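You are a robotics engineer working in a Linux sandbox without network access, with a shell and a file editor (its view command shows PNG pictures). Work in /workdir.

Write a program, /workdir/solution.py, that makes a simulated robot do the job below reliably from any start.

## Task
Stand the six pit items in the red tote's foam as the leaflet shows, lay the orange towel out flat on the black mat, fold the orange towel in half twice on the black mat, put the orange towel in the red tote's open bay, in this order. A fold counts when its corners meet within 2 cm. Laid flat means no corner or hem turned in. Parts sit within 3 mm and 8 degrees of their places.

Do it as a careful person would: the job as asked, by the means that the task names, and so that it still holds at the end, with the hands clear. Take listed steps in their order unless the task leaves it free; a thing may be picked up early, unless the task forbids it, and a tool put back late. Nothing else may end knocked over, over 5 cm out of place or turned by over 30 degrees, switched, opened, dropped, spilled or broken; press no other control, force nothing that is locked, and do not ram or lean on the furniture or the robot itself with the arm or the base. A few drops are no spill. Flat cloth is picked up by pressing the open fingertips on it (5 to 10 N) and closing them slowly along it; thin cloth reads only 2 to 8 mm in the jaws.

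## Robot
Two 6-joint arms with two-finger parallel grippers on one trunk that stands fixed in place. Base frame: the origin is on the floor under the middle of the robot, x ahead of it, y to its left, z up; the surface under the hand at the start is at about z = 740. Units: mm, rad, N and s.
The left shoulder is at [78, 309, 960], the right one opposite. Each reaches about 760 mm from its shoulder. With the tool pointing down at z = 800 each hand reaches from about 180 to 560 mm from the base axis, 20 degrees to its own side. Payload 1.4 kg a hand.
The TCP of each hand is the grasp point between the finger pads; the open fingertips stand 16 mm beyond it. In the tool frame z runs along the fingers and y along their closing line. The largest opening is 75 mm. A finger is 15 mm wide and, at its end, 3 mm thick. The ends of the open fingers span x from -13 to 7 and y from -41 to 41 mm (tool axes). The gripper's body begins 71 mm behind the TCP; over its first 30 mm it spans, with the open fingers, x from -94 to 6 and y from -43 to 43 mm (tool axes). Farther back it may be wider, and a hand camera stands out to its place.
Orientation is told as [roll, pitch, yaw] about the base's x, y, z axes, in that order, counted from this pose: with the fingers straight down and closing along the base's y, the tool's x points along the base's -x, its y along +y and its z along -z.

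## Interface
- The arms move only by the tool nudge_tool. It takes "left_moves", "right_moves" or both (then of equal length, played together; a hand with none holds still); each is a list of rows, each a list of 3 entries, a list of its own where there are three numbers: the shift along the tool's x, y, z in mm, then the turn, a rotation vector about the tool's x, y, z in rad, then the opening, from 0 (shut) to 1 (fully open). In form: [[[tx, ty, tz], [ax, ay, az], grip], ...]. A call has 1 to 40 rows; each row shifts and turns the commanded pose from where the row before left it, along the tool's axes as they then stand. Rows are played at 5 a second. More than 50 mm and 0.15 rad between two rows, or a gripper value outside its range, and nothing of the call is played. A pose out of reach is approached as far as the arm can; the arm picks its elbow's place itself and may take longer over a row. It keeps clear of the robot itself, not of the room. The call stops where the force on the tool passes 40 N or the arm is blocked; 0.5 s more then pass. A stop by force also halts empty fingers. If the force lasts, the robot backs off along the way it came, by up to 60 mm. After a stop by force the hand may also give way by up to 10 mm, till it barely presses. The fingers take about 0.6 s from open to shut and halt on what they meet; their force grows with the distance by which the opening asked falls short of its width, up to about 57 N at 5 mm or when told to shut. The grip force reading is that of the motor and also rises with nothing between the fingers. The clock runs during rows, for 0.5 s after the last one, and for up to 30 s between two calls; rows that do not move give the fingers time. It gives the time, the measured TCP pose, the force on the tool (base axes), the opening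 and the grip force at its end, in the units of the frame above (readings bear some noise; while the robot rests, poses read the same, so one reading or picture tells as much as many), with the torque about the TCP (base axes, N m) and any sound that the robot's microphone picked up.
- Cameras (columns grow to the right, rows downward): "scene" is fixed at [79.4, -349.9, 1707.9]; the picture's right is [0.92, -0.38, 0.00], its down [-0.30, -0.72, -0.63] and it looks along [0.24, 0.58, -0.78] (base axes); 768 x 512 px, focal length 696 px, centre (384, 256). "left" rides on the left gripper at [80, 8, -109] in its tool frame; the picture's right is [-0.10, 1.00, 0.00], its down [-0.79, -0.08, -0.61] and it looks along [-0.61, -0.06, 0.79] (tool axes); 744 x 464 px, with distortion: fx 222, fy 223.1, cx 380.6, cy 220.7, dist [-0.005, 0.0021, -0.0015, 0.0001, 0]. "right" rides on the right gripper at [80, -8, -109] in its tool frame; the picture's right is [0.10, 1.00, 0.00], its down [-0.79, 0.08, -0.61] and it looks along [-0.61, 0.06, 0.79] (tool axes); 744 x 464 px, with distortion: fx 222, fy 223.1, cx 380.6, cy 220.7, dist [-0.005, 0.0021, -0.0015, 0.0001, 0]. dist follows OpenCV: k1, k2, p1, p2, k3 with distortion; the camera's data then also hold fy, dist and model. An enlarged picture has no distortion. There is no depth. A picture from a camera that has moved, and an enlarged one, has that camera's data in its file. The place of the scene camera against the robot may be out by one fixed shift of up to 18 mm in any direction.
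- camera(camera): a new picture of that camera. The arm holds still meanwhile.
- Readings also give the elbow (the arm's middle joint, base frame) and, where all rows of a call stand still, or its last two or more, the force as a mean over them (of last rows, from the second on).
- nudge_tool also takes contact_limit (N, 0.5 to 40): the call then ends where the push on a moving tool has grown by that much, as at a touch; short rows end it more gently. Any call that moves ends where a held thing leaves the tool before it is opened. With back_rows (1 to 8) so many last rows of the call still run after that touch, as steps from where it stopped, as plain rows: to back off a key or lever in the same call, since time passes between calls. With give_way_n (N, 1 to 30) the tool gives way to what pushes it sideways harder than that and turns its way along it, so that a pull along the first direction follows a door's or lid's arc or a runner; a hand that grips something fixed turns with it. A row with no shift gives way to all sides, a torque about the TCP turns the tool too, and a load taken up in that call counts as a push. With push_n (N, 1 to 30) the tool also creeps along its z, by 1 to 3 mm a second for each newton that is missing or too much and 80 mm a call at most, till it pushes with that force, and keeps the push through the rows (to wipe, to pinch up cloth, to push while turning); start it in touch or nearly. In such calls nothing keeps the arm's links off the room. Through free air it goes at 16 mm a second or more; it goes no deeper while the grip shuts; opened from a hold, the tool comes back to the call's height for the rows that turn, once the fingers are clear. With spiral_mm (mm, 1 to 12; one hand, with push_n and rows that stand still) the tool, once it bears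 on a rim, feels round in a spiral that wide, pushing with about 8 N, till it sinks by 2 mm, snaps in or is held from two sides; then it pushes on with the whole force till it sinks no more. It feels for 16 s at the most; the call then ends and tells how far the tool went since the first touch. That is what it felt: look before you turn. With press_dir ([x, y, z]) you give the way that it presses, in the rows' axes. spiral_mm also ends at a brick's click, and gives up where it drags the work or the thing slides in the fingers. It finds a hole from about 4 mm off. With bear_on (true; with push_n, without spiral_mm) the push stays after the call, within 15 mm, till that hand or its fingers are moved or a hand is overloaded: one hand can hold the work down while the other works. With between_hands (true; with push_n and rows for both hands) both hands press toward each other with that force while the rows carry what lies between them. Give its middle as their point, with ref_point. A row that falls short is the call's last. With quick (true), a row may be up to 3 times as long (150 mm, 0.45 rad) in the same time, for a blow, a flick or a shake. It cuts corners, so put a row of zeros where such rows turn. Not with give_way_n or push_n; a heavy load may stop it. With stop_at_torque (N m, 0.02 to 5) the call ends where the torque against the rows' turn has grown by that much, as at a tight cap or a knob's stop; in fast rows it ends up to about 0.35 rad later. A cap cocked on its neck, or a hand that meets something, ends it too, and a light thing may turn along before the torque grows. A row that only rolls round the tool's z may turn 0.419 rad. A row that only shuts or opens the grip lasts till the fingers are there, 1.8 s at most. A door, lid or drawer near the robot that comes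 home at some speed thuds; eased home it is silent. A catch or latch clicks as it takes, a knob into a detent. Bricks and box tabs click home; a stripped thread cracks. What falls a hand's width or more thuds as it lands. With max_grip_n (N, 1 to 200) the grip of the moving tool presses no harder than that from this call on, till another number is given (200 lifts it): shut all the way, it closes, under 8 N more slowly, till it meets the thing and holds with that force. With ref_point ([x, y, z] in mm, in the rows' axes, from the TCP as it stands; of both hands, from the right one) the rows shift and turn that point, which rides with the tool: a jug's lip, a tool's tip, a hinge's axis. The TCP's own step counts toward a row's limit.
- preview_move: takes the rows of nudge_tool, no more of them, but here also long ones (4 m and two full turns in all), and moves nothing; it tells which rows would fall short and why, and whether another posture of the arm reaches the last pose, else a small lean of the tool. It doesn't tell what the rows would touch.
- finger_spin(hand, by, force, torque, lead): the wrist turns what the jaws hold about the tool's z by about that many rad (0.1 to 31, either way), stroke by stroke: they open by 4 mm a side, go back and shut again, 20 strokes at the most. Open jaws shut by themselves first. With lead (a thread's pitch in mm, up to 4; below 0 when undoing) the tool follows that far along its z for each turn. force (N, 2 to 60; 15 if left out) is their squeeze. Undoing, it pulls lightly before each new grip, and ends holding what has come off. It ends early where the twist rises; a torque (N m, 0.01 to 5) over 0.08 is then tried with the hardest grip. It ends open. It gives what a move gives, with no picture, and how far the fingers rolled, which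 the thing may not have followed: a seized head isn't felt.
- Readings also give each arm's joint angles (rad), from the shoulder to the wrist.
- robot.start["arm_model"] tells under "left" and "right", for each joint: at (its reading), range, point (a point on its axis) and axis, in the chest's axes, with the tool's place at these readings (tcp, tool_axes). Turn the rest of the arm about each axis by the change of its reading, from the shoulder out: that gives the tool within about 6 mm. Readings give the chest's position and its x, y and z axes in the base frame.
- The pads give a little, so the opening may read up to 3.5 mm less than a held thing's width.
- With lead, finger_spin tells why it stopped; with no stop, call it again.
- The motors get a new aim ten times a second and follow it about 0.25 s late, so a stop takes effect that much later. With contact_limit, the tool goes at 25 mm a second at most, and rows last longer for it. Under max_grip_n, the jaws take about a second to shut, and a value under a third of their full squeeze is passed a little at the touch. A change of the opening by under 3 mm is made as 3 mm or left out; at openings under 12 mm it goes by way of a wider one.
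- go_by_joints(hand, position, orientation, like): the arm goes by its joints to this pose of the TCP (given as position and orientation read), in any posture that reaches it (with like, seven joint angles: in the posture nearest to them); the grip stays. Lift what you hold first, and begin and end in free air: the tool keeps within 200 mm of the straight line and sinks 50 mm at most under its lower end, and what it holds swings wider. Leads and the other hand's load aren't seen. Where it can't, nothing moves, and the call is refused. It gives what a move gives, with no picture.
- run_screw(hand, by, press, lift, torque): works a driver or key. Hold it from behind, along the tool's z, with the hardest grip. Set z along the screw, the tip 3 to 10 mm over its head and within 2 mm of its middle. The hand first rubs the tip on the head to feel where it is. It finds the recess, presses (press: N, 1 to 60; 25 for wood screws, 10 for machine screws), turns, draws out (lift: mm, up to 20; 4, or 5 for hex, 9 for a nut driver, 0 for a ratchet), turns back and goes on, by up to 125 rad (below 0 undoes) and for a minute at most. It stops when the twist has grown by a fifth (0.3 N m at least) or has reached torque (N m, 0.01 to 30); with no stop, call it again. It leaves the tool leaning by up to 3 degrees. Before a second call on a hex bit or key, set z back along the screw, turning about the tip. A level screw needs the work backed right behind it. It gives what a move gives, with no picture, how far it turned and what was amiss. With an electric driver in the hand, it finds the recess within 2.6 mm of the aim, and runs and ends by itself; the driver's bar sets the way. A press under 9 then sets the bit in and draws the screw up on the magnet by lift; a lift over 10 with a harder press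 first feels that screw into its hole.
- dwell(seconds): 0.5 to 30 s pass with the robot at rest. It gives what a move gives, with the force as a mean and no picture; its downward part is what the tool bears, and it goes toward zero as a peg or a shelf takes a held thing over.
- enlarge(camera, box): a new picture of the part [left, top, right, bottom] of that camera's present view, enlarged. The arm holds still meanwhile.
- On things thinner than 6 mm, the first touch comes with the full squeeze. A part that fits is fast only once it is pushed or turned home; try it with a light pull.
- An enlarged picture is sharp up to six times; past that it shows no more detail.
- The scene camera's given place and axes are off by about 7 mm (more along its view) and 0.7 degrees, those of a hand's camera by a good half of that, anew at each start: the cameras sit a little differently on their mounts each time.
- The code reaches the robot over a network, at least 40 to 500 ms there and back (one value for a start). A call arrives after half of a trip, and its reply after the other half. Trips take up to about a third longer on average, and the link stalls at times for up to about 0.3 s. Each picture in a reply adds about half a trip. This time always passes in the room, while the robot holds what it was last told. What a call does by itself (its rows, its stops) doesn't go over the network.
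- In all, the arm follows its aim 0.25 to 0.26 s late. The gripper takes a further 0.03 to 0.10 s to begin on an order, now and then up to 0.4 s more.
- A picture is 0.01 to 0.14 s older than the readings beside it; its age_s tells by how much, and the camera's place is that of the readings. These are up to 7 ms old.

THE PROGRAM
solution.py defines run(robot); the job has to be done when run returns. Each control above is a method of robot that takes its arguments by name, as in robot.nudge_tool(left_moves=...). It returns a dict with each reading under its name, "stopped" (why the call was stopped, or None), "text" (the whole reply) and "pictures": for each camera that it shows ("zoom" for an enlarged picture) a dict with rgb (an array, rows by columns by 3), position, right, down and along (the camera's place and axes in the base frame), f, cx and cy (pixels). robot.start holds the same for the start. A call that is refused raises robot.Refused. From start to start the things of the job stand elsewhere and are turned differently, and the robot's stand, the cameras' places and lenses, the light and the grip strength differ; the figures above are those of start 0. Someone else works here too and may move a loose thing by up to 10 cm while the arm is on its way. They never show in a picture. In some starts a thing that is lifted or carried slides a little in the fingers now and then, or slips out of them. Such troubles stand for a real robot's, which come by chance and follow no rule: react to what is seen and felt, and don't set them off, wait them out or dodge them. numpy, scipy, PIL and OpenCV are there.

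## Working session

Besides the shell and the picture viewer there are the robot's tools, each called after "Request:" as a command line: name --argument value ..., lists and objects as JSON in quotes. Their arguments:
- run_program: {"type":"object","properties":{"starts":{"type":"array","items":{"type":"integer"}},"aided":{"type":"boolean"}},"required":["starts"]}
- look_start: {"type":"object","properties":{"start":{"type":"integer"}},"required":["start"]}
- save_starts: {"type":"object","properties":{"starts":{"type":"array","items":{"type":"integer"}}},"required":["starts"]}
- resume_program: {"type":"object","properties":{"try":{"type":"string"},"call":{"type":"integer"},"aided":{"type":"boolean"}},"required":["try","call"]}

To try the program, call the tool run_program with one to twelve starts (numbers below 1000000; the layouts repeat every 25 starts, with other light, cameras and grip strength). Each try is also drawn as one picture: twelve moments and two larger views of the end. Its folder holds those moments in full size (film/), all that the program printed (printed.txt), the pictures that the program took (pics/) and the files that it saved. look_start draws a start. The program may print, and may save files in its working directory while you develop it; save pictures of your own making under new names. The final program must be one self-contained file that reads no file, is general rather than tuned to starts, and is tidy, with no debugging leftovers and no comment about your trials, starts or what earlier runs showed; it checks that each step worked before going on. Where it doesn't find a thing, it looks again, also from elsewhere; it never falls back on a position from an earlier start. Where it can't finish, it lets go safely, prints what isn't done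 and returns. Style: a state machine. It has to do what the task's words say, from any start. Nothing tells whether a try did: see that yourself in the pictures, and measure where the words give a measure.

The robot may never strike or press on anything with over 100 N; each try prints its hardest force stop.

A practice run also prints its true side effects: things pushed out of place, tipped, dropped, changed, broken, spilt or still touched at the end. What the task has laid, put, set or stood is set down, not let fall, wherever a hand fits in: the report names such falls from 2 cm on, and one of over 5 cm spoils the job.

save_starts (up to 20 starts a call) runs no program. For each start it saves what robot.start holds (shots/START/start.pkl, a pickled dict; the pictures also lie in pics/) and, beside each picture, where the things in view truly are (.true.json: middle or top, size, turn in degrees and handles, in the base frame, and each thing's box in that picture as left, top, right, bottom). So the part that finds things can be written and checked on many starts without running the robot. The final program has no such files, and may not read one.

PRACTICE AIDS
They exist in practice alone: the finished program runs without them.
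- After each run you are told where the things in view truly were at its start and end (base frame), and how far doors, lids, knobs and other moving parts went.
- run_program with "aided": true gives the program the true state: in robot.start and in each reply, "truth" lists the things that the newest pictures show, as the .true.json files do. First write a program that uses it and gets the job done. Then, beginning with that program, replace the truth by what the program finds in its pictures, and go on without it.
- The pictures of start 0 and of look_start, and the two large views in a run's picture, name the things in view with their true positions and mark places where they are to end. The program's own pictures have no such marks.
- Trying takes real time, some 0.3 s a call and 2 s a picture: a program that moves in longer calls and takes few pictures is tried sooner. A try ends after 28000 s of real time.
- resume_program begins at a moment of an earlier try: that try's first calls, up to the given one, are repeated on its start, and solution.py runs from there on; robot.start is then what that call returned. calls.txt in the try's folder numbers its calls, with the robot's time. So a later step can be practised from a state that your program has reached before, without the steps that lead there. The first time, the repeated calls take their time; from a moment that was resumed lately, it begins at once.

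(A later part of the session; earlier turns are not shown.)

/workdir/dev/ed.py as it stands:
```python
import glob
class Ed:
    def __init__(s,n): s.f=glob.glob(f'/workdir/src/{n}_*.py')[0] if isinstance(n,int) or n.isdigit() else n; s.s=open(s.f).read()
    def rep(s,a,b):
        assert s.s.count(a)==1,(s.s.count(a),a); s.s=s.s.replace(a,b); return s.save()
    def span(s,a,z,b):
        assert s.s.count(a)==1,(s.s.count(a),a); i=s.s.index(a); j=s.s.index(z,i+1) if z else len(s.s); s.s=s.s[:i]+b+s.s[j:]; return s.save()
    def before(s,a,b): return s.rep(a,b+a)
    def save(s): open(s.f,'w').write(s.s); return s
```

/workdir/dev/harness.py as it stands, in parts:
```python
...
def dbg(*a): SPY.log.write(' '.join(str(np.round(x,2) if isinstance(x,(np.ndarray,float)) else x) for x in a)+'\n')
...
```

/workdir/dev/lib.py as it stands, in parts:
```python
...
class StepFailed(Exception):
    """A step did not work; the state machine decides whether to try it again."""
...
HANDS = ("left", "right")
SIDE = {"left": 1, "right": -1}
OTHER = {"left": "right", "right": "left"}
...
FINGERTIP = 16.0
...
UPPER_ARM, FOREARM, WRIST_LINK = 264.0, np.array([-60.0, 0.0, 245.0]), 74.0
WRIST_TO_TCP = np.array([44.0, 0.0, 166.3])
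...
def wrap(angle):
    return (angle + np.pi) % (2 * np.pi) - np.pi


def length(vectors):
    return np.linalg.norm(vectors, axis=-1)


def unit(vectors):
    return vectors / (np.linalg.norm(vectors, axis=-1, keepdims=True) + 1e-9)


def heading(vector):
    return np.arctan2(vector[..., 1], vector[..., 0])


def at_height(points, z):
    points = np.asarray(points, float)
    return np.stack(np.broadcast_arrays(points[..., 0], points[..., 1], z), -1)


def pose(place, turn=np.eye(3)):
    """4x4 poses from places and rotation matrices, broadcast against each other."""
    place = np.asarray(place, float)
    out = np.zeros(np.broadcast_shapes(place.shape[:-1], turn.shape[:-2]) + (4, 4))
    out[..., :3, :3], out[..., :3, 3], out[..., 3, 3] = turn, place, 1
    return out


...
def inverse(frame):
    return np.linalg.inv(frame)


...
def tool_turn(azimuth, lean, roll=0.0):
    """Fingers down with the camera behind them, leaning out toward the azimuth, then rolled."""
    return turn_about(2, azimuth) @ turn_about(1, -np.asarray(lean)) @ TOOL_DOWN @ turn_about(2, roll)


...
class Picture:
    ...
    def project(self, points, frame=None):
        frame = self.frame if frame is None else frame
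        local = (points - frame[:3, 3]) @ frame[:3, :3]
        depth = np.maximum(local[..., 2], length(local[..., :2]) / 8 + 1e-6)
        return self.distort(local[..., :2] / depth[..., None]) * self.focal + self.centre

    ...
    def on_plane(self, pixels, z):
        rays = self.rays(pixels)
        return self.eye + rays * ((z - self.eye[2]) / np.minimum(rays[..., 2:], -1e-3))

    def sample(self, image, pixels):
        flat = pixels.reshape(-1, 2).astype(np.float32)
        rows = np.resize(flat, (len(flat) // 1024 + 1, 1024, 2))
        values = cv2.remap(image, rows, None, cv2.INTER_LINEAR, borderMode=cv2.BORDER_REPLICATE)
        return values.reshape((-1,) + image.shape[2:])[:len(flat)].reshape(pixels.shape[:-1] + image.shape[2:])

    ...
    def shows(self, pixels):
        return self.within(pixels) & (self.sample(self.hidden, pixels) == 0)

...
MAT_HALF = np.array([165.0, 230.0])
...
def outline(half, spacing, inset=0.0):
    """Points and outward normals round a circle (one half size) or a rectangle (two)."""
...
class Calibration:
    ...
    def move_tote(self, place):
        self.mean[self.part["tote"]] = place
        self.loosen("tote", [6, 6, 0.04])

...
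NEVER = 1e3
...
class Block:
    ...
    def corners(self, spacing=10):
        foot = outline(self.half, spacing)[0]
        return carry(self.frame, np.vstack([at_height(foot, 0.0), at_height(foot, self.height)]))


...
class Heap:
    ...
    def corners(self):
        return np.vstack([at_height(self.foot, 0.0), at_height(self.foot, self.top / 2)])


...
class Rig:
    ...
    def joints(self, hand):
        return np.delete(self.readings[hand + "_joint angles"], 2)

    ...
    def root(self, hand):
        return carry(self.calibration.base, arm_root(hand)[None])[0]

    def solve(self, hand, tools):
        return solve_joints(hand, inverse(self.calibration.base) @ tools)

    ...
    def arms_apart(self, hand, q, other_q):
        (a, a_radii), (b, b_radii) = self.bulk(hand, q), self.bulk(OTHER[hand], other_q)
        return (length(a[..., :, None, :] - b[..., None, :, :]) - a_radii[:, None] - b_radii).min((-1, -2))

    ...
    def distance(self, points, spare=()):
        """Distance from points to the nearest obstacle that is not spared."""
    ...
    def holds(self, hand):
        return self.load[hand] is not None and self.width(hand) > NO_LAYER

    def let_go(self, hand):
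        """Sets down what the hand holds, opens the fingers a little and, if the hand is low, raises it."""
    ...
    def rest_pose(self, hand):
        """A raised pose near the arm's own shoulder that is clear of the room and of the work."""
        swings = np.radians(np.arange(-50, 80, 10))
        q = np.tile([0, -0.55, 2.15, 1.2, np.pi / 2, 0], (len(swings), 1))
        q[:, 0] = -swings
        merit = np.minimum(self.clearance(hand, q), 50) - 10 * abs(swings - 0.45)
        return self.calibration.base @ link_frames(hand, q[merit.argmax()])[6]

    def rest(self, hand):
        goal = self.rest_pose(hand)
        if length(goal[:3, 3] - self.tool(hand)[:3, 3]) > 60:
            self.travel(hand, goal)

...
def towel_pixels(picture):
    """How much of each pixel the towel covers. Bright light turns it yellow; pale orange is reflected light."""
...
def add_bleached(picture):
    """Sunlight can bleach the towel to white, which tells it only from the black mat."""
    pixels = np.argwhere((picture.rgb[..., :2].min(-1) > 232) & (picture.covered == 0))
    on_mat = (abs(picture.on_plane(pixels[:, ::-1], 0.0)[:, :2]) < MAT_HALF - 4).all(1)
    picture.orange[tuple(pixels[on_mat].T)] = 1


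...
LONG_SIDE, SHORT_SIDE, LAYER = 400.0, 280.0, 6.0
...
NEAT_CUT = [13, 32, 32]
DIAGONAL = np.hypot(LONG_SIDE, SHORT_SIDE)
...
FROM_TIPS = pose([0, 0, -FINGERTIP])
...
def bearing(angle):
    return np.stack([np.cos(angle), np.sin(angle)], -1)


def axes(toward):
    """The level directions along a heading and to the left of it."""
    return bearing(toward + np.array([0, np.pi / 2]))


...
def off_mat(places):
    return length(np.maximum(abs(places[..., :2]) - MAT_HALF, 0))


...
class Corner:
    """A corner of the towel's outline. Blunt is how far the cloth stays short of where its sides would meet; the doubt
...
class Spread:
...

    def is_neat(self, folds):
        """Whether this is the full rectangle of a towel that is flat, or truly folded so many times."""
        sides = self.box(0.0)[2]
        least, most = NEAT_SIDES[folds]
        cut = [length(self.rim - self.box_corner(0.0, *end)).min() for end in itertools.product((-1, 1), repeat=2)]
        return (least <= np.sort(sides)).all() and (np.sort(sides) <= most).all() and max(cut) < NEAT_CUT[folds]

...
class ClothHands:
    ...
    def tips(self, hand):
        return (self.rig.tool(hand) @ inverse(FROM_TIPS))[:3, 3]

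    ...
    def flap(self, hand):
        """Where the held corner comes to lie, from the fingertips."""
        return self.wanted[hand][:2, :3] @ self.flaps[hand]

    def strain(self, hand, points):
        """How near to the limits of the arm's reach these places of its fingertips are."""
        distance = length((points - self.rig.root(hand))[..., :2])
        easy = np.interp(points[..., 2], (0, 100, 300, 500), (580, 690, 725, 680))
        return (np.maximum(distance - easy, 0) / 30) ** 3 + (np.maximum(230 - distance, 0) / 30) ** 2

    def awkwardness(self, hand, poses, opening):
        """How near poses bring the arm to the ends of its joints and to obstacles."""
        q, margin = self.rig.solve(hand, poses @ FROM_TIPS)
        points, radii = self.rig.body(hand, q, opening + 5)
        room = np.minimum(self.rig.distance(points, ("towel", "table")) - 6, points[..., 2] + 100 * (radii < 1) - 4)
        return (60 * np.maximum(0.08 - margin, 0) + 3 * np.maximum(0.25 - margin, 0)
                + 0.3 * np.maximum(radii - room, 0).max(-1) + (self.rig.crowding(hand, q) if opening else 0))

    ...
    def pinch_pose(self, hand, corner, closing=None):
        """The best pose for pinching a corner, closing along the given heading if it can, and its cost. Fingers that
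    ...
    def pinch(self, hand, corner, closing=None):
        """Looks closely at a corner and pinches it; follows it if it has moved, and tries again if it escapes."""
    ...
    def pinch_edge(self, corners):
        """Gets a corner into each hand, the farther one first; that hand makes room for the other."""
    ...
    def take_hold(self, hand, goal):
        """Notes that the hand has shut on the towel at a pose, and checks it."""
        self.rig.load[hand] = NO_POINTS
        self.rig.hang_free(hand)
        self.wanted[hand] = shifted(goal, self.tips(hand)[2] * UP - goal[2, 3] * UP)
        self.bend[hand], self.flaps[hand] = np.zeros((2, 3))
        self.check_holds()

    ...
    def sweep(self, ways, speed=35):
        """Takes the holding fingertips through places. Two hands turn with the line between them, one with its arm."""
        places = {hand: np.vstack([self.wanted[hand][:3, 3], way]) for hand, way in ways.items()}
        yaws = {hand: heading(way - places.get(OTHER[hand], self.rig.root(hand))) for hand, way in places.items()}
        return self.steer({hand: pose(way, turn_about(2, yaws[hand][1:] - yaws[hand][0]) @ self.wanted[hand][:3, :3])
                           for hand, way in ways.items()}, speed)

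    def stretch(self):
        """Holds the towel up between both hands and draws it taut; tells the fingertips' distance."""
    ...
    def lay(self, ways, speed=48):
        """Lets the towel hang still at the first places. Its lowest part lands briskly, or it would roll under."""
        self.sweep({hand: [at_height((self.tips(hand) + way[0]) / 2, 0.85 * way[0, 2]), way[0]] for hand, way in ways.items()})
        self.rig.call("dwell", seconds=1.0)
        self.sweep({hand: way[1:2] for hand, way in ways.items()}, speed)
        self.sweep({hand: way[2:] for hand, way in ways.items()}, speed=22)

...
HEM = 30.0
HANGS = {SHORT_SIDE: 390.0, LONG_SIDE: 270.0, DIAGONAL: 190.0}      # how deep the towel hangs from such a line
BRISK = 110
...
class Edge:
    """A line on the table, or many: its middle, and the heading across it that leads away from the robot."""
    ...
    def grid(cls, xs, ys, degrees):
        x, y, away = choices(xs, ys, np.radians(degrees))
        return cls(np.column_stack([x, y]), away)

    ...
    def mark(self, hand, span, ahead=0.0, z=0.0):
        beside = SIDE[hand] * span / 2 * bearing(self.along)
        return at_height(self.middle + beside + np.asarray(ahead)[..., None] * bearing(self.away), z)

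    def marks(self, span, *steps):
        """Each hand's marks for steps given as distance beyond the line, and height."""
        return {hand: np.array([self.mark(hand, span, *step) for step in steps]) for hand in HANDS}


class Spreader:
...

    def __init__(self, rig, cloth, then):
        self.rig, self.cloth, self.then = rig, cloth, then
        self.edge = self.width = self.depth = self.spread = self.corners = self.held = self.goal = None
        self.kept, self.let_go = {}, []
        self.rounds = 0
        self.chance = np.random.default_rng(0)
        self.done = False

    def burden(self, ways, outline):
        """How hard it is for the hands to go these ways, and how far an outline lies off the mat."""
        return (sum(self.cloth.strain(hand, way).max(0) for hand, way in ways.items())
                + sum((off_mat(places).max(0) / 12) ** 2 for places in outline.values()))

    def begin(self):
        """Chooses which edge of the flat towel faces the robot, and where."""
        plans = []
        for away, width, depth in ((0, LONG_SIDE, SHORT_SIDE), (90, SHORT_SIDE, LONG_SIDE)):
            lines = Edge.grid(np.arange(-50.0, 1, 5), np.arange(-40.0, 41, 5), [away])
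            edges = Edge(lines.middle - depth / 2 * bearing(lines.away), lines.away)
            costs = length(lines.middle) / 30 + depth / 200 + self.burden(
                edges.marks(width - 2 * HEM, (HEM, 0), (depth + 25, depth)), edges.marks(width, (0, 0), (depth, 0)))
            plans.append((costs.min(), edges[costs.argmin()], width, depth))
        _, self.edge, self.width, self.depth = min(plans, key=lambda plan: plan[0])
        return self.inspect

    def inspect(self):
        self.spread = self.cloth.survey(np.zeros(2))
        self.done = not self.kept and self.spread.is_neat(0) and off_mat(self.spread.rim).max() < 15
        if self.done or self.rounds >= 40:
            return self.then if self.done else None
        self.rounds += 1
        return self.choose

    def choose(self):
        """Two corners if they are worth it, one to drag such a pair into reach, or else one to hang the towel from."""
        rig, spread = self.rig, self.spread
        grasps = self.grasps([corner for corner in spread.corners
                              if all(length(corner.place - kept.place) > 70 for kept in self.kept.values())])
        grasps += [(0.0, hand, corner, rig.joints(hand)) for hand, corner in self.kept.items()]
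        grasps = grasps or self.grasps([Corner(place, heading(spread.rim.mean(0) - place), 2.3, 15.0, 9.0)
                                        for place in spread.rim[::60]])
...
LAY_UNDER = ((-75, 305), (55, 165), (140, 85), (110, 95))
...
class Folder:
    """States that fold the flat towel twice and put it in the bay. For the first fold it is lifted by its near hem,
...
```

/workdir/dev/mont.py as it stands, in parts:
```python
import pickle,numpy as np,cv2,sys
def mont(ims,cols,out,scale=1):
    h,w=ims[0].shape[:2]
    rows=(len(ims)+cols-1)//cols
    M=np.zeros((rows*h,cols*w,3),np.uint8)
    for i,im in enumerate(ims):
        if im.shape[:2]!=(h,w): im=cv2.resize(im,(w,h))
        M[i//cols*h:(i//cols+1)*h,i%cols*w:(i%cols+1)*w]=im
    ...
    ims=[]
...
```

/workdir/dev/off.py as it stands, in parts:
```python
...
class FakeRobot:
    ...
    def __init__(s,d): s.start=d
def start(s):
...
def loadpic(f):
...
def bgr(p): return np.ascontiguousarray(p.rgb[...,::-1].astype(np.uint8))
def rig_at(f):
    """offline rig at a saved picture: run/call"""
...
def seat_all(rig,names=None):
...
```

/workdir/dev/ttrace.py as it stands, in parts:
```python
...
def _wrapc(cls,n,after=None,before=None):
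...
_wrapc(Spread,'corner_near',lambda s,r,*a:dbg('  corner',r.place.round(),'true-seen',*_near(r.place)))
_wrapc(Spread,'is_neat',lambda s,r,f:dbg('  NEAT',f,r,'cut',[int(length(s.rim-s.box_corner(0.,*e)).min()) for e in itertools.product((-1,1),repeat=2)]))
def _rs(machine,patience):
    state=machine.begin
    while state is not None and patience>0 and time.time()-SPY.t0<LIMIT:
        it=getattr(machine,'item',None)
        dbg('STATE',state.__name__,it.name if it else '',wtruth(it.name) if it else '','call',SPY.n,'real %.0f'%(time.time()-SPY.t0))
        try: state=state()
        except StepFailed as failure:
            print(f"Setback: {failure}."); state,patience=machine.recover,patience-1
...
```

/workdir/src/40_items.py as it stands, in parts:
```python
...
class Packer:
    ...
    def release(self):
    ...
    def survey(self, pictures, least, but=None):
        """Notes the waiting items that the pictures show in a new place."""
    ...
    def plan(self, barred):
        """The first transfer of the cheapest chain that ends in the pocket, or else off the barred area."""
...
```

View /tmp/m.png

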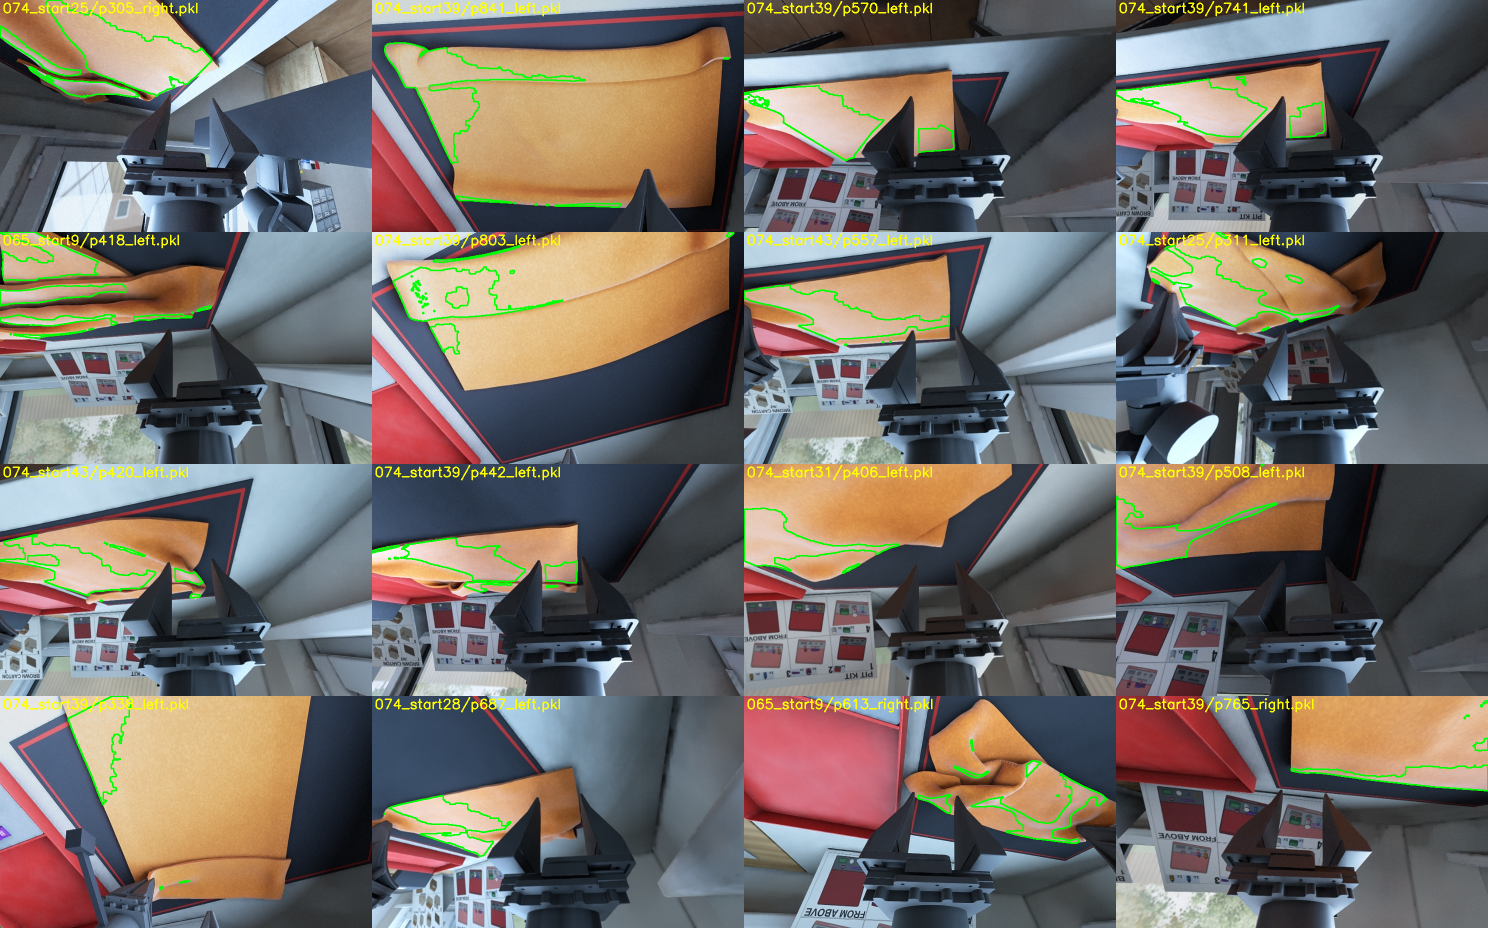

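```bash
cd /workdir/dev; cat > e_.py <<'E'
from ed import Ed
Ed(35).span("def add_bleached","def towel_heap",'''def add_bleached(picture):
    """Sheen and sunlight can bleach the towel to white, which tells it only from the black mat."""
    r, g, b = cv2.split(cv2.GaussianBlur(picture.rgb, (0, 0), 0.8))
    pale = (r > 100) & (r > 1.15 * b) & (g > b) & (g > 0.55 * r) | (np.minimum(r, g) > 180)
    pixels = np.argwhere(cv2.erode(np.uint8(pale & (picture.covered == 0)), np.ones((3, 3))))
    on_mat = (abs(picture.on_plane(pixels[:, ::-1], 0.0)[:, :2]) < MAT_HALF - 4).all(1)
    picture.orange[tuple(pixels[on_mat].T)] = 1


''')
E
python3 e_.py; python3 build.py; cat > t1.py <<'E'
from off import *
import random
fs=[f for f in glob.glob('/workdir/runs/0*/p*_[lr]*.pkl')]; random.seed(2); random.shuffle(fs); R={}
for f in fs[:900]:
    try: p=loadpic(f)
    except Exception: continue
    px=p.project(at_height(np.random.default_rng(0).uniform(-1,1,(3000,2))*(MAT_HALF-15),0.)); c=p.sample(p.rgb,px)[p.shows(px)&(p.sample(cv2.dilate(towel_pixels(p),np.ones((9,9))),px)<.1)]
    if len(c)<300: continue
    k=np.percentile(c[:,0],70); s=f.split('/')[3].split('_')[1]
    if k>R.get(s,(0,))[0]:
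        im=bgr(p); cv2.drawContours(im,cv2.findContours(np.uint8(p.orange>.5),cv2.RETR_LIST,cv2.CHAIN_APPROX_NONE)[0],-1,(0,255,0),2)
        cv2.putText(im,f[14:],(5,25),0,0.9,(0,255,255),2); R[s]=(k,im)
R=sorted(R.values(),key=lambda x:-x[0])[:16]
print([int(r[0]) for r in R]); mont([r[1] for r in R],4,'/tmp/m.png',0.45)
E
python3 t1.py
```

```text
[254, 252, 244, 238, 228, 211, 209, 208, 135, 131, 118, 102, 84, 84, 78, 77]
```

View /tmp/m.png

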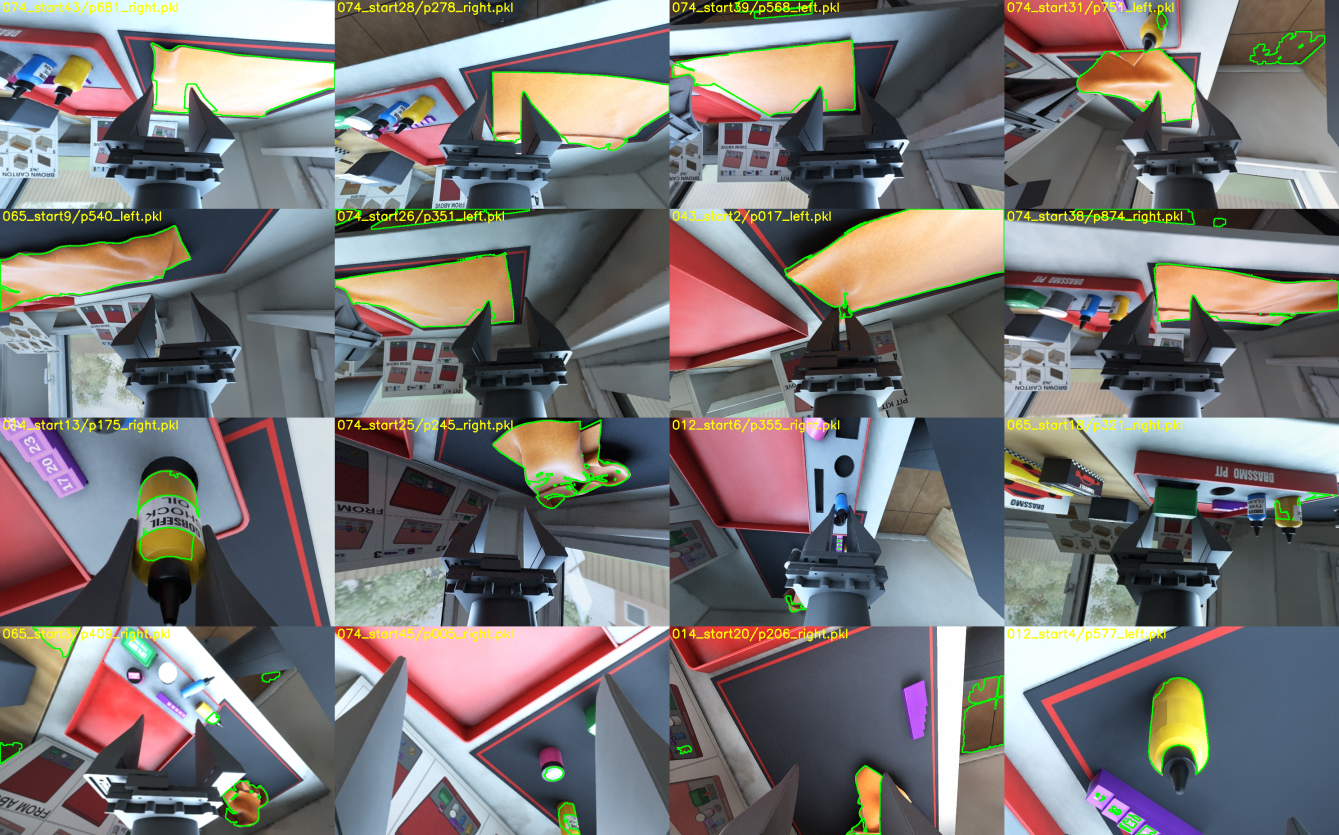

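```bash
cd /workdir/dev; mkdir -p ../old/v074; cp ../src/*.py ../old/v074/; cat > e_.py <<'E'
from ed import Ed
e=Ed(45)
e.rep("(0, 100, 300, 500), (580, 690, 725, 680))","(0, 25, 100, 300, 500), (580, 655, 700, 730, 690))")
e.before("    def awkwardness(",'''    def posture(self, hand, points):
        """Rough joint angles for these places of the fingertips, with the hand leaning out as far as it has to."""
        way = points - self.rig.root(hand)
        tool, arm = WRIST_LINK + WRIST_TO_TCP[2] + FINGERTIP, UPPER_ARM + FOREARM[2]
        play = np.arccos(np.clip((length(way) ** 2 + tool ** 2 - arm ** 2) / (2 * tool * length(way)), -1, 1))
        lean = np.maximum(np.arccos(-unit(way)[..., 2]) - play, 0.3)
        return self.rig.solve(hand, pose(points, tool_turn(heading(way), lean)) @ FROM_TIPS)[0]

    def jostle(self, places):
        """How much the arms are in each other's way with the fingertips at these places; one without a place rests."""
        rig = self.rig
        left, right = (self.posture(hand, places[hand]) if hand in places else rig.solve(hand, rig.rest_pose(hand))[0]
                       for hand in HANDS)
        return (np.maximum(50 - rig.arms_apart("left", left, right), 0) / 25) ** 2

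''')
e.rep("""        self.sweep({hand: [at_height((self.tips(hand) + way[0]) / 2, 0.85 * way[0, 2]), way[0]] for hand, way in ways.items()})
""","""        self.sweep({hand: [at_height((self.tips(hand) + way[0]) / 2, 0.9 * max(self.tips(hand)[2], way[0, 2])), way[0]]
                    for hand, way in ways.items()})
""")
e.rep("def is_neat(self, folds):","def is_neat(self, folds, slack=0):")
e.rep("max(cut) < NEAT_CUT[folds]","max(cut) < NEAT_CUT[folds] + slack")
e=Ed(50)
e.rep("HANGS = {SHORT_SIDE: 390.0, LONG_SIDE: 270.0, DIAGONAL: 190.0}      # how deep the towel hangs from such a line",
      "DEPTHS = {SHORT_SIDE: LONG_SIDE, LONG_SIDE: SHORT_SIDE, DIAGONAL: 250.0}      # how far the towel extends from such a line")
e.span("    def __init__(self, rig, cloth, then):",None,'''    def __init__(self, rig, cloth, then):
        self.rig, self.cloth, self.then = rig, cloth, then
        self.edge = self.width = self.spread = self.corners = self.held = None
        self.kept, self.let_go = {}, []
        self.rounds = self.repeats = 0
        self.chance = np.random.default_rng(0)
        self.turned_back = self.done = False

    def burden(self, ways, outline):
        """How hard it is for the hands to go these ways, and how far an outline lies off the mat."""
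        return (sum(self.cloth.strain(hand, way).max(0) for hand, way in ways.items())
                + sum((off_mat(places).max(0) / 12) ** 2 for places in outline.values()))

    def begin(self):
        """Chooses which edge of the flat towel faces the robot, and where."""
        plans = []
        for away, width, depth in ((0, LONG_SIDE, SHORT_SIDE), (90, SHORT_SIDE, LONG_SIDE)):
            lines = Edge.grid(np.arange(-40.0, 11, 5), np.arange(-40.0, 41, 5), [away])
            edges = Edge(lines.middle - (depth / 2 + 15) * bearing(lines.away), lines.away)
            costs = length(lines.middle) / 30 + depth / 200 + self.burden(
                edges.marks(width - 2 * HEM, (HEM, 0), (depth + 35, depth)), edges.marks(width, (0, 0), (depth, 0)))
            plans.append((costs.min(), edges[costs.argmin()], width))
        _, self.edge, self.width = min(plans, key=lambda plan: plan[0])
        return self.inspect

    def inspect(self):
        self.spread = self.cloth.survey(np.zeros(2))
        slack = min(2 * self.repeats, 6)
        self.done = not self.kept and self.spread.is_neat(0, slack) and off_mat(self.spread.rim).max() < 15 + slack
        if self.done or self.rounds >= 40:
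            return self.then if self.done else None
        self.rounds += 1
        return self.choose

    def choose(self):
        """Two corners if they are worth it, or else one to hang the towel from."""
        rig, spread = self.rig, self.spread
        grasps = self.grasps([corner for corner in spread.corners
                              if all(length(corner.place - kept.place) > 70 for kept in self.kept.values())])
        grasps += [(0.0, hand, corner, rig.joints(hand)) for hand, corner in self.kept.items()]
        grasps = grasps or self.grasps([Corner(place, heading(spread.rim.mean(0) - place), 2.3, 15.0, 9.0)
                                        for place in spread.rim[::60]])
        if not grasps:
            raise StepFailed("no hand reaches the towel")
        _, hand, corner, _ = min(grasps, key=lambda grasp: grasp[0] + self.risk(grasp[2]) + 2 * self.was_held(grasp[2]))
        plans = [(3 + 5 * spread.area / (LONG_SIDE * SHORT_SIDE) + self.risk(corner), self.trail, {hand: corner})]
        leftward = unit(rig.root("left") - rig.root("right"))[:2]
        for (cost, hand, left, q), (more, other, right, other_q) in itertools.product(grasps, repeat=2):
            line = left.place - right.place
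            if (hand, other) == HANDS and length(line) > 70 and unit(line) @ leftward > -0.35:
                plans.append((cost + more + self.pair_cost(left, right) + 0.03 * max(50 - rig.arms_apart(hand, q, other_q), 0),
                              self.take_pair, {hand: left, other: right}))
        _, state, self.corners = min(plans, key=lambda plan: plan[0])
        return state

    def grasps(self, corners):
        """The cost, hand, corner and posture of each pinch that can be made."""
        pinches = [(*self.cloth.pinch_pose(hand, corner), hand, corner) for hand in HANDS for corner in corners]
        return [(cost / 2, hand, corner, self.rig.solve(hand, goal @ FROM_TIPS)[0])
                for goal, cost, hand, corner in pinches if cost < NEVER]

    def risk(self, corner):
        return 3 * min(corner.doubt, 1) + 0.1 * corner.doubt + self.chance.uniform(0, 0.3 + self.rounds / 20)

    def was_held(self, corner):
        return any(length(corner.place - place) < 45 for place in self.let_go)

    def extents(self, left, right):
        """How far the towel lies beyond the line through two corners, and how far on the robot's side of it."""
        beyond = (self.spread.rim - left.place) @ axes(heading(right.place - left.place))[1]
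        return beyond.max(), -beyond.min()

    def pair_cost(self, left, right):
        """How unlike the wanted edge two corners are. It is a free hem, and shares one corner with any other line."""
        beyond, before = self.extents(left, right)
        again = self.was_held(left) + self.was_held(right)
        if self.held == self.width:
            history = (0, 1.5, 1.5 * self.turned_back + 0.7 * self.repeats)[again] + 2 * (before > beyond)
        else:
            history = (3 * bool(self.held), 0, 4)[again]
        return (self.risk(left) + self.risk(right) + min(beyond / 50, before / 50, 2) + history
                + abs(length(left.place - right.place) - self.width) / 200)

    def free_hands(self):
        """Lets go of a kept corner that is not among the chosen ones."""
        for hand, corner in self.kept.items():
            if self.corners.get(hand) is not corner:
                self.cloth.release(hand)
        self.kept = {}

    def trail(self):
        """Hangs the towel from a corner and draws it out to its length, with an end in the reach of each hand."""
        rig, cloth = self.rig, self.cloth
        (hand, corner), = self.corners.items()
        self.free_hands()
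        rig.rest(OTHER[hand])
        if not rig.holds(hand):
            cloth.pinch(hand, corner)
        steps = (-60, 470), (220, 200), (370, 25)
        lines = Edge.grid(np.arange(-120.0, 121, 20), np.arange(-200.0, 201, 20), np.arange(0, 360, 12))
        ways, ends = ({hand: lines.marks(0, *marks)[hand]} for marks in (steps, [(-10, 0), (380, 0)]))
        costs = (self.burden(ways, {hand: 1.2 * ends[hand]}) + cloth.jostle(ways).max(0)
                 + np.min([cloth.strain(each, ends[hand][0]) + cloth.strain(OTHER[each], ends[hand][1]) for each in HANDS], 0))
        self.held, self.repeats = None, 0
        return self.lay_down({hand: ways[hand][:, costs.argmin()]})

    def take_pair(self):
        """Pinched cloth stays face up, so the held hem lands flat only with the towel on the side where it lay."""
        left, right = self.corners.values()
        self.free_hands()
        kept = any(map(self.rig.holds, HANDS))
        self.cloth.pinch_edge(self.corners)
        span = self.cloth.stretch()
        held = min(DEPTHS, key=lambda line: abs(line - 2.5 * HEM - span))
        self.held, self.repeats = held, (self.repeats + 1) * (held == self.held)
        beyond, before = self.extents(left, right)
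        clean = (held == self.width and not kept and max(left.doubt, right.doubt) < 1.5 and before < 35
                 and length(left.place - right.place) > self.width - 70)
        self.turned_back = not clean and (kept or beyond > before)
        return self.lay_out if clean else self.draw_out

    def draw_out(self):
        """Lays the towel down away from the robot, so that the corners that hang lowest come to lie in reach."""
        cloth, span = self.cloth, self.cloth.span() - 10
        sure = [hand for hand in HANDS if self.corners[hand].doubt < 1]
        drawn = DEPTHS[self.held] - 25 - 45 * self.turned_back + 25 * (len(sure) < 2)
        steps = (-60, drawn + 65), (0.4 * drawn, 0.55 * drawn), (drawn, 25)
        lines = Edge.grid(np.arange(-180.0, 41, 15), np.arange(-225.0, 226, 15), np.arange(-90, 91, 15))
        turn = wrap(lines.along - heading(self.rig.root("left") - self.rig.root("right")))
        costs = (self.burden(lines.marks(span, *steps), lines.marks(span + 60, (-10, 0), (drawn + 25, 0)))
                 + length(lines.middle - self.edge.middle) / 200 + (turn / 1.1) ** 4)
        few = costs.argsort()[:800]
        ways = lines[few].marks(span, *steps)
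        costs = costs[few] + cloth.jostle(ways).max(0)
        lowest = {hand: lines[few].mark(hand, 100 if self.held == DIAGONAL else span, HEM) for hand in HANDS}
        if self.held == self.width or not sure:
            sequels = {(): lowest}
        else:
            sequels = {(hand,): {hand: ways[hand][-1], OTHER[hand]: lowest[hand]} for hand in sure}
        totals = {keepers: costs + cloth.jostle(places) + sum(cloth.strain(*reach) for reach in places.items())
                  + sum(3 * self.corners[hand].doubt for hand in keepers) for keepers, places in sequels.items()}
        keepers = min(totals, key=lambda keepers: totals[keepers].min())
        return self.lay_down({hand: way[:, totals[keepers].argmin()] for hand, way in ways.items()}, keepers)

    def lay_out(self):
        """The far hem has to land beyond its place: cloth that is pushed rolls under."""
        depth = DEPTHS[self.width]
        steps = (depth + 35, depth - 15), (depth - 100, depth - 145), (HEM - 10, 22)
        return self.lay_down(self.edge.marks(self.cloth.span() - 8, *steps))

    def lay_down(self, ways, keepers=()):
        """Lays the towel along the ways and lets go, but for a corner that is needed again."""
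        cloth = self.cloth
        cloth.lay(ways, BRISK)
        places = {hand: cloth.tips(hand)[:2] + cloth.flap(hand) for hand in ways}
        self.let_go = list(places.values())
        self.kept = {hand: replace(self.corners[hand], place=places[hand], doubt=self.corners[hand].doubt + 0.2) for hand in keepers}
        cloth.release(*set(ways) - set(keepers))
        return self.inspect

    def recover(self):
        """Lowers what the hands hold onto the middle of the mat, or else where they are."""
        rig, cloth = self.rig, self.cloth
        self.held, self.kept, self.let_go = None, {}, []
        rig.blocks.pop("towel", None)
        holders = [hand for hand in HANDS if rig.holds(hand)]
        try:
            for hand in set(HANDS) - set(holders):
                rig.let_go(hand)
                rig.rest(hand)
            for hand in holders:
                cloth.take_hold(hand, rig.tool(hand) @ inverse(FROM_TIPS))
            top = max((cloth.tips(hand)[2] for hand in holders), default=0)
            if top > 70:
                beside = unit(rig.root("left") - rig.root("right")) * min(cloth.span() / 2, 110)
                cloth.sweep({hand: at_height(SIDE[hand] * beside, np.array([top, 45])) for hand in holders})
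        finally:
            for hand in holders:
                rig.let_go(hand)
        return self.inspect
''')
e=Ed('ttrace.py')
e.rep("lambda s,r,f:dbg('  NEAT'","lambda s,r,f,*a:dbg('  NEAT'")
e.before("def _rs(","_wrapc(ClothHands,'lay',lambda s,r,ways,*a:dbg('  LAY',*[f'{h[0]} {w[0].round()} {w[-1].round()} at {s.tips(h).round()}' for h,w in ways.items()]))\n")
E
python3 e_.py; python3 build.py; cat > t_lay.py <<'E'
from off import *
for f in ('074_start28/270','074_start25/217','074_start43/267','074_start31/444','074_start38/289','074_start45/79'):
    rig,p=rig_at(f); rig.calibration.move_tote([0,-385,0]); seat_all(rig); F=Folder(rig); S=F.spreader; C=F.cloth; S.begin(); print(f,rig.root('left')[:2].round(),S.edge,S.width)
    S.lay_down=lambda ways,keepers=():print('    ',*[f'{h[0]} {w[0].round()} {w[-1].round()} d{length((w-rig.root(h))[:,:2]).max():.0f}' for h,w in ways.items()],keepers,'jostle',C.jostle(ways).max().round(1),'%.1fs'%(time.time()-t))
    S.corners={h:Corner(np.zeros(2),0,1.6,0,0) for h in HANDS}
    for S.held,span,S.turned_back in ((SHORT_SIDE,205,True),(LONG_SIDE,330,True),(LONG_SIDE,330,False),(DIAGONAL,420,True)):
        C.span=lambda:span; t=time.time(); print(span,end=''); S.draw_out()
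    C.span=lambda:S.width-70; print('out',end=''); S.lay_out()
    rig.rest=C.pinch=lambda *a:0
    for h in HANDS: S.corners={h:0}; t=time.time(); print('trl',end=''); S.trail()
E
python3 t_lay.py | sed 's/\.\([] ]\)/\1/g;s/  */ /g'
```

```text
074_start28/270 [-366 139] Edge(middle=array([-155., 0]), away=np.float64(0.0)) 400.0
205 l [-225 8 395] [165 8 25] d547 r [-225 -188 395] [ 165 -188 25] d604 ('right',) jostle 0.4 0.2s
330 l [-135 160 275] [135 160 25] d502 r [-135 -160 275] [ 135 -160 25] d591 () jostle 0.0 0.1s
330 l [-180 205 320] [135 205 25] d506 r [-180 -115 320] [ 135 -115 25] d615 () jostle 0.0 0.1s
420 l [-150 205 245] [ 90 205 25] d461 r [-150 -205 245] [ 90 -205 25] d530 ('right',) jostle 0.0 0.2s
out l [160 161 265] [-135 161 22] d527 r [ 160 -161 265] [-135 -161 22] d612 () jostle 0.0 0.2s
trl l [-160 -225 470] [128 95 25] d496 () jostle 0.0 1.6s
trl r [ 160 -225 470] [-128 95 25] d608 () jostle 0.0 0.8s
074_start25/217 [-330 -108] Edge(middle=array([-155., 0]), away=np.float64(0.0)) 400.0
205 l [-240 -8 395] [150 -8 25] d491 r [-240 -202 395] [ 150 -202 25] d698 ('right',) jostle 0.1 0.2s
330 l [-210 130 275] [ 60 130 25] d457 r [-210 -190 275] [ 60 -190 25] d649 () jostle 0.0 0.1s
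330 l [-210 115 320] [105 115 25] d489 r [-210 -205 320] [ 105 -205 25] d665 () jostle 0.0 0.1s
420 l [-195 205 245] [ 45 205 25] d489 r [-195 -205 245] [ 45 -205 25] d628 ('right',) jostle 0.0 0.2s
out l [160 161 265] [-135 161 22] d559 r [ 160 -161 265] [-135 -161 22] d735 () jostle 0.0 0.2s
trl l [-139 -237 470] [ -6 172 25] d429 () jostle 0.0 1.0s
trl r [ 169 -235 470] [-179 17 25] d741 () jostle 2.0 0.8s
074_start43/267 [-463 136] Edge(middle=array([-155., 0]), away=np.float64(0.0)) 400.0
205 l [ 34 218 395] [ 135 -159 25] d666 r [-155 168 395] [ -54 -209 25] d703 ('right',) jostle 5.9 0.2s
330 l [-210 160 275] [ 60 160 25] d524 r [-210 -160 275] [ 60 -160 25] d606 () jostle 0.0 0.1s
330 l [-210 160 320] [105 160 25] d569 r [-210 -160 320] [ 105 -160 25] d646 () jostle 0.0 0.1s
420 l [-210 205 245] [ 30 205 25] d498 r [-210 -205 245] [ 30 -205 25] d558 ('right',) jostle 0.0 0.2s
out l [160 161 265] [-135 161 22] d624 r [ 160 -161 265] [-135 -161 22] d694 () jostle 0.0 0.2s
trl l [-150 -232 470] [ 65 140 25] d528 () jostle 0.0 1.0s
trl r [-150 192 470] [ 65 -180 25] d727 () jostle 0.2 0.9s
074_start31/444 [-552 -153] Edge(middle=array([-170., -30]), away=np.float64(0.0)) 400.0
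205 l [-142 -285 395] [-142 105 25] d484 r [ 52 -285 395] [ 53 105 25] d705 ('left',) jostle 0.0 0.2s
330 l [-210 130 275] [ 60 130 25] d674 r [-210 -190 275] [ 60 -190 25] d429 () jostle 0.0 0.1s
330 l [-225 115 320] [ 90 115 25] d695 r [-225 -205 320] [ 90 -205 25] d430 () jostle 0.0 0.1s
420 l [-210 205 245] [ 30 205 25] d683 r [-210 -205 245] [ 30 -205 25] d403 ('right',) jostle 0.0 0.2s
out l [145 131 265] [-150 131 22] d752 r [ 145 -191 265] [-150 -191 22] d472 () jostle 0.0 0.2s
trl l [ -1 -237 470] [-134 172 25] d557 () jostle 0.0 1.0s
trl r [ 160 -225 470] [-128 95 25] d672 () jostle 0.0 0.9s
074_start38/289 [-656 -52] Edge(middle=array([ -30., -235]), away=np.float64(1.5707963267948966)) 280.0
205 l [-128 -270 395] [-127 120 25] d572 r [ 68 -270 395] [ 68 120 25] d669 () jostle 0.3 0.2s
330 l [-160 -270 275] [-160 0 25] d542 r [ 160 -270 275] [160 -0 25] d619 ('left',) jostle 0.0 0.2s
330 l [-160 -270 320] [-160 45 25] d542 r [ 160 -270 320] [160 45 25] d654 ('left',) jostle 0.0 0.2s
420 l [-225 205 245] [ 15 205 25] d719 r [-225 -205 245] [ 15 -205 25] d369 ('right',) jostle 0.0 0.1s
out l [-131 200 385] [-131 -215 22] d583 r [ 71 200 385] [ 71 -215 22] d743 () jostle 0.4 0.1s
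trl l [ -1 -237 470] [-134 172 25] d680 () jostle 0.0 1.0s
trl r [ 90 -232 470] [-125 140 25] d628 () jostle 0.0 0.8s
074_start45/79 [-700 97] Edge(middle=array([ -30., -175]), away=np.float64(1.5707963267948966)) 280.0
205 l [-155 -183 395] [-54 194 25] d654 r [ 34 -233 395] [135 144 25] d627 () jostle 0.1 0.1s
330 l [-160 -150 275] [-160 120 25] d594 r [ 160 -150 275] [160 120 25] d627 ('left',) jostle 0.0 0.1s
330 l [-160 -180 320] [-160 135 25] d607 r [ 160 -180 320] [160 135 25] d637 ('left',) jostle 0.0 0.1s
420 l [-246 167 245] [-14 230 25] d699 r [-140 -229 245] [ 92 -166 25] d403 ('left',) jostle 0.0 0.1s
out l [-131 260 385] [-131 -155 22] d623 r [ 71 260 385] [ 71 -155 22] d684 () jostle 0.3 0.1s
trl l [-126 240 470] [ -81 -188 25] d682 () jostle 0.4 0.9s
trl r [ -1 -237 470] [-134 172 25] d520 () jostle 0.0 0.8s
```

```bash
cd /workdir/dev; cat > e_.py <<'E'
from ed import Ed
e=Ed(50)
e.rep("BRISK = 110\n","""BRISK = 110
FOR_PINCHING = np.array([(-155, -230), (165, 260)])      # lower and upper bounds of a part of the table
FOR_CLOTH = np.array([(-245, -255), (210, 300)])


def astray(places, bounds):
    return (length(places[..., :2] - np.clip(places[..., :2], *bounds)) / 12) ** 2
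""")
e.span("    def burden(","    def begin",'''    def burden(self, ways):
        """How hard it is for the hands to go these ways, and how near the hem hangs to other things at their start."""
        ends = [way[0] for way in ways.values()]
        room = self.rig.distance(at_height(np.linspace(ends[0], ends[-1], 9), 45.0), ("table", "towel", "rim", "foam")).min(0)
        return sum(self.cloth.strain(hand, way).max(0) for hand, way in ways.items()) + (np.maximum(28 - room, 0) / 15) ** 2

''')
e.span("            costs = length(lines.middle) / 30","            plans.append((costs.min(), edges",'''            costs = (self.burden(edges.marks(width - 2 * HEM, (depth + 35, depth), (HEM, 0))) + depth / 200
                     + sum((off_mat(ends).max(0) / 8) ** 2 for ends in edges.marks(width, (0, 0), (depth, 0)).values())
                     + length(lines.middle) / 30)
''')
e.rep("self.burden(ways, {hand: 1.2 * ends[hand]}) + cloth.jostle(ways).max(0)","self.burden(ways) + astray(1.2 * ends[hand], FOR_PINCHING).max(0) + cloth.jostle(ways).max(0)")
e.span("        lines = Edge.grid(np.arange(-180.0, 41, 15)","    def lay_out",'''        lines = Edge.grid(np.arange(-180.0, 61, 15), np.arange(-225.0, 151, 15), np.arange(-45, 121, 15))
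        ways, hem = lines.marks(span, *steps), lines.marks(130 if self.held == DIAGONAL else span + 70, (0, 0))
        turn = wrap(lines.along - heading(self.rig.root("left") - self.rig.root("right")))
        costs = (self.burden(ways) + cloth.jostle(ways).max(0) + length(lines.middle - 0.85 * self.edge.middle) / 200 + (turn / 1.2) ** 4
                 + sum(astray(ways[hand][-1], FOR_PINCHING) + astray(hem[hand][0], FOR_CLOTH) for hand in HANDS))
        if self.held == self.width or not sure:
            sequels = {(): {hand: hem[hand][0] for hand in HANDS}}
        else:
            sequels = {(hand,): {hand: ways[hand][-1], OTHER[hand]: hem[hand][0]} for hand in sure}
        totals = {keepers: costs + cloth.jostle(places) / 3 + sum(3 * self.corners[hand].doubt for hand in keepers)
                  + sum(cloth.strain(hand, place) + astray(place, FOR_PINCHING) for hand, place in places.items())
                  for keepers, places in sequels.items()}
        keepers = min(totals, key=lambda keepers: totals[keepers].min())
        return self.lay_down({hand: way[:, totals[keepers].argmin()] for hand, way in ways.items()}, keepers)

''')
e=Ed(55)
e.span("        costs = (self.spreader.burden(","        self.line = lines[",'''        costs = (self.spreader.burden(lines.marks(span, *LAY_UNDER, (0, 0))) + length(lines.middle) / 150
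                 + sum((off_mat(lines.mark(hand, LONG_SIDE + 20)) / 12) ** 2 for hand in HANDS))
''')
E
python3 e_.py; python3 build.py; python3 t_lay.py | sed 's/\.\([] ]\)/\1/g;s/  */ /g' | grep -v trl
```

```text
074_start28/270 [-366 139] Edge(middle=array([-155., 0]), away=np.float64(0.0)) 400.0
205 l [-225 8 395] [165 8 25] d547 r [-225 -188 395] [ 165 -188 25] d604 ('right',) jostle 0.4 1.2s
330 l [-122 170 275] [139 100 25] d507 r [-204 -139 275] [ 56 -209 25] d498 () jostle 0.0 0.9s
330 l [-150 205 320] [165 205 25] d535 r [-150 -115 320] [ 165 -115 25] d640 () jostle 0.0 0.9s
420 l [-110 229 245] [122 166 25] d489 r [-216 -167 245] [ 16 -230 25] d453 ('right',) jostle 0.0 1.2s
out l [160 161 265] [-135 161 22] d527 r [ 160 -161 265] [-135 -161 22] d612 () jostle 0.0 1.2s
074_start25/217 [-330 -108] Edge(middle=array([-155., 0]), away=np.float64(0.0)) 400.0
205 l [-168 50 395] [209 -51 25] d542 r [-218 -139 395] [ 159 -240 25] d677 ('right',) jostle 1.3 0.7s
330 l [-180 130 275] [ 90 130 25] d483 r [-180 -190 275] [ 90 -190 25] d667 () jostle 0.0 0.6s
330 l [-195 115 320] [120 115 25] d502 r [-195 -205 320] [ 120 -205 25] d675 () jostle 0.0 0.7s
420 l [-165 205 245] [ 75 205 25] d512 r [-165 -205 245] [ 75 -205 25] d646 ('right',) jostle 0.0 0.8s
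out l [160 161 265] [-135 161 22] d559 r [ 160 -161 265] [-135 -161 22] d735 () jostle 0.0 0.8s
074_start43/267 [-463 136] Edge(middle=array([-155., 0]), away=np.float64(0.0)) 400.0
205 l [-225 -8 395] [165 -8 25] d644 r [-225 -202 395] [ 165 -202 25] d682 ('right',) jostle 0.0 0.7s
330 l [-195 160 275] [ 75 160 25] d539 r [-195 -160 275] [ 75 -160 25] d619 () jostle 0.0 0.6s
330 l [-195 160 320] [120 160 25] d584 r [-195 -160 320] [ 120 -160 25] d659 () jostle 0.0 0.6s
420 l [-195 205 245] [ 45 205 25] d513 r [-195 -205 245] [ 45 -205 25] d572 ('right',) jostle 0.0 0.7s
out l [160 161 265] [-135 161 22] d624 r [ 160 -161 265] [-135 -161 22] d694 () jostle 0.0 0.7s
074_start31/444 [-552 -153] Edge(middle=array([-165., -30]), away=np.float64(0.0)) 400.0
205 l [-281 -51 395] [ 57 144 25] d677 r [-183 -219 395] [155 -24 25] d620 ('right',) jostle 0.0 0.8s
330 l [-210 130 275] [ 60 130 25] d674 r [-210 -190 275] [ 60 -190 25] d429 () jostle 0.0 0.6s
330 l [-225 115 320] [ 90 115 25] d695 r [-225 -205 320] [ 90 -205 25] d430 () jostle 0.0 0.7s
420 l [-322 73 245] [-153 242 25] d562 r [ -32 -217 245] [137 -48 25] d591 ('right',) jostle 0.0 0.8s
out l [150 131 265] [-145 131 22] d757 r [ 150 -191 265] [-145 -191 22] d475 () jostle 0.0 0.8s
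074_start38/289 [-656 -52] Edge(middle=array([ -25., -230]), away=np.float64(1.5707963267948966)) 280.0
205 l [ -82 -285 395] [-82 105 25] d619 r [ 112 -285 395] [113 105 25] d678 () jostle 0.2 0.7s
330 l [-279 94 275] [-19 164 25] d673 r [-197 -215 275] [ 64 -145 25] d446 ('right',) jostle 0.0 0.8s
330 l [-145 -270 320] [-145 45 25] d556 r [ 175 -270 320] [175 45 25] d663 ('left',) jostle 0.0 0.8s
420 l [-292 -62 245] [-123 107 25] d557 r [ -2 -352 245] [ 167 -183 25] d498 ('left',) jostle 0.0 0.7s
out l [-126 205 385] [-126 -210 22] d590 r [ 76 205 385] [ 76 -210 22] d750 () jostle 0.3 0.7s
074_start45/79 [-700 97] Edge(middle=array([ -30., -175]), away=np.float64(1.5707963267948966)) 280.0
205 l [-140 -183 395] [-39 194 25] d669 r [ 49 -233 395] [150 144 25] d637 () jostle 0.1 0.6s
330 l [-145 -135 275] [-145 135 25] d602 r [ 175 -135 275] [175 135 25] d648 ('left',) jostle 0.0 0.7s
330 l [-145 -165 320] [-145 150 25] d614 r [ 175 -165 320] [175 150 25] d659 ('left',) jostle 0.0 0.8s
420 l [-292 -47 245] [-123 122 25] d578 r [ -2 -337 245] [ 167 -168 25] d473 ('left',) jostle 0.0 0.7s
out l [-131 260 385] [-131 -155 22] d623 r [ 71 260 385] [ 71 -155 22] d684 () jostle 0.3 0.7s
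```

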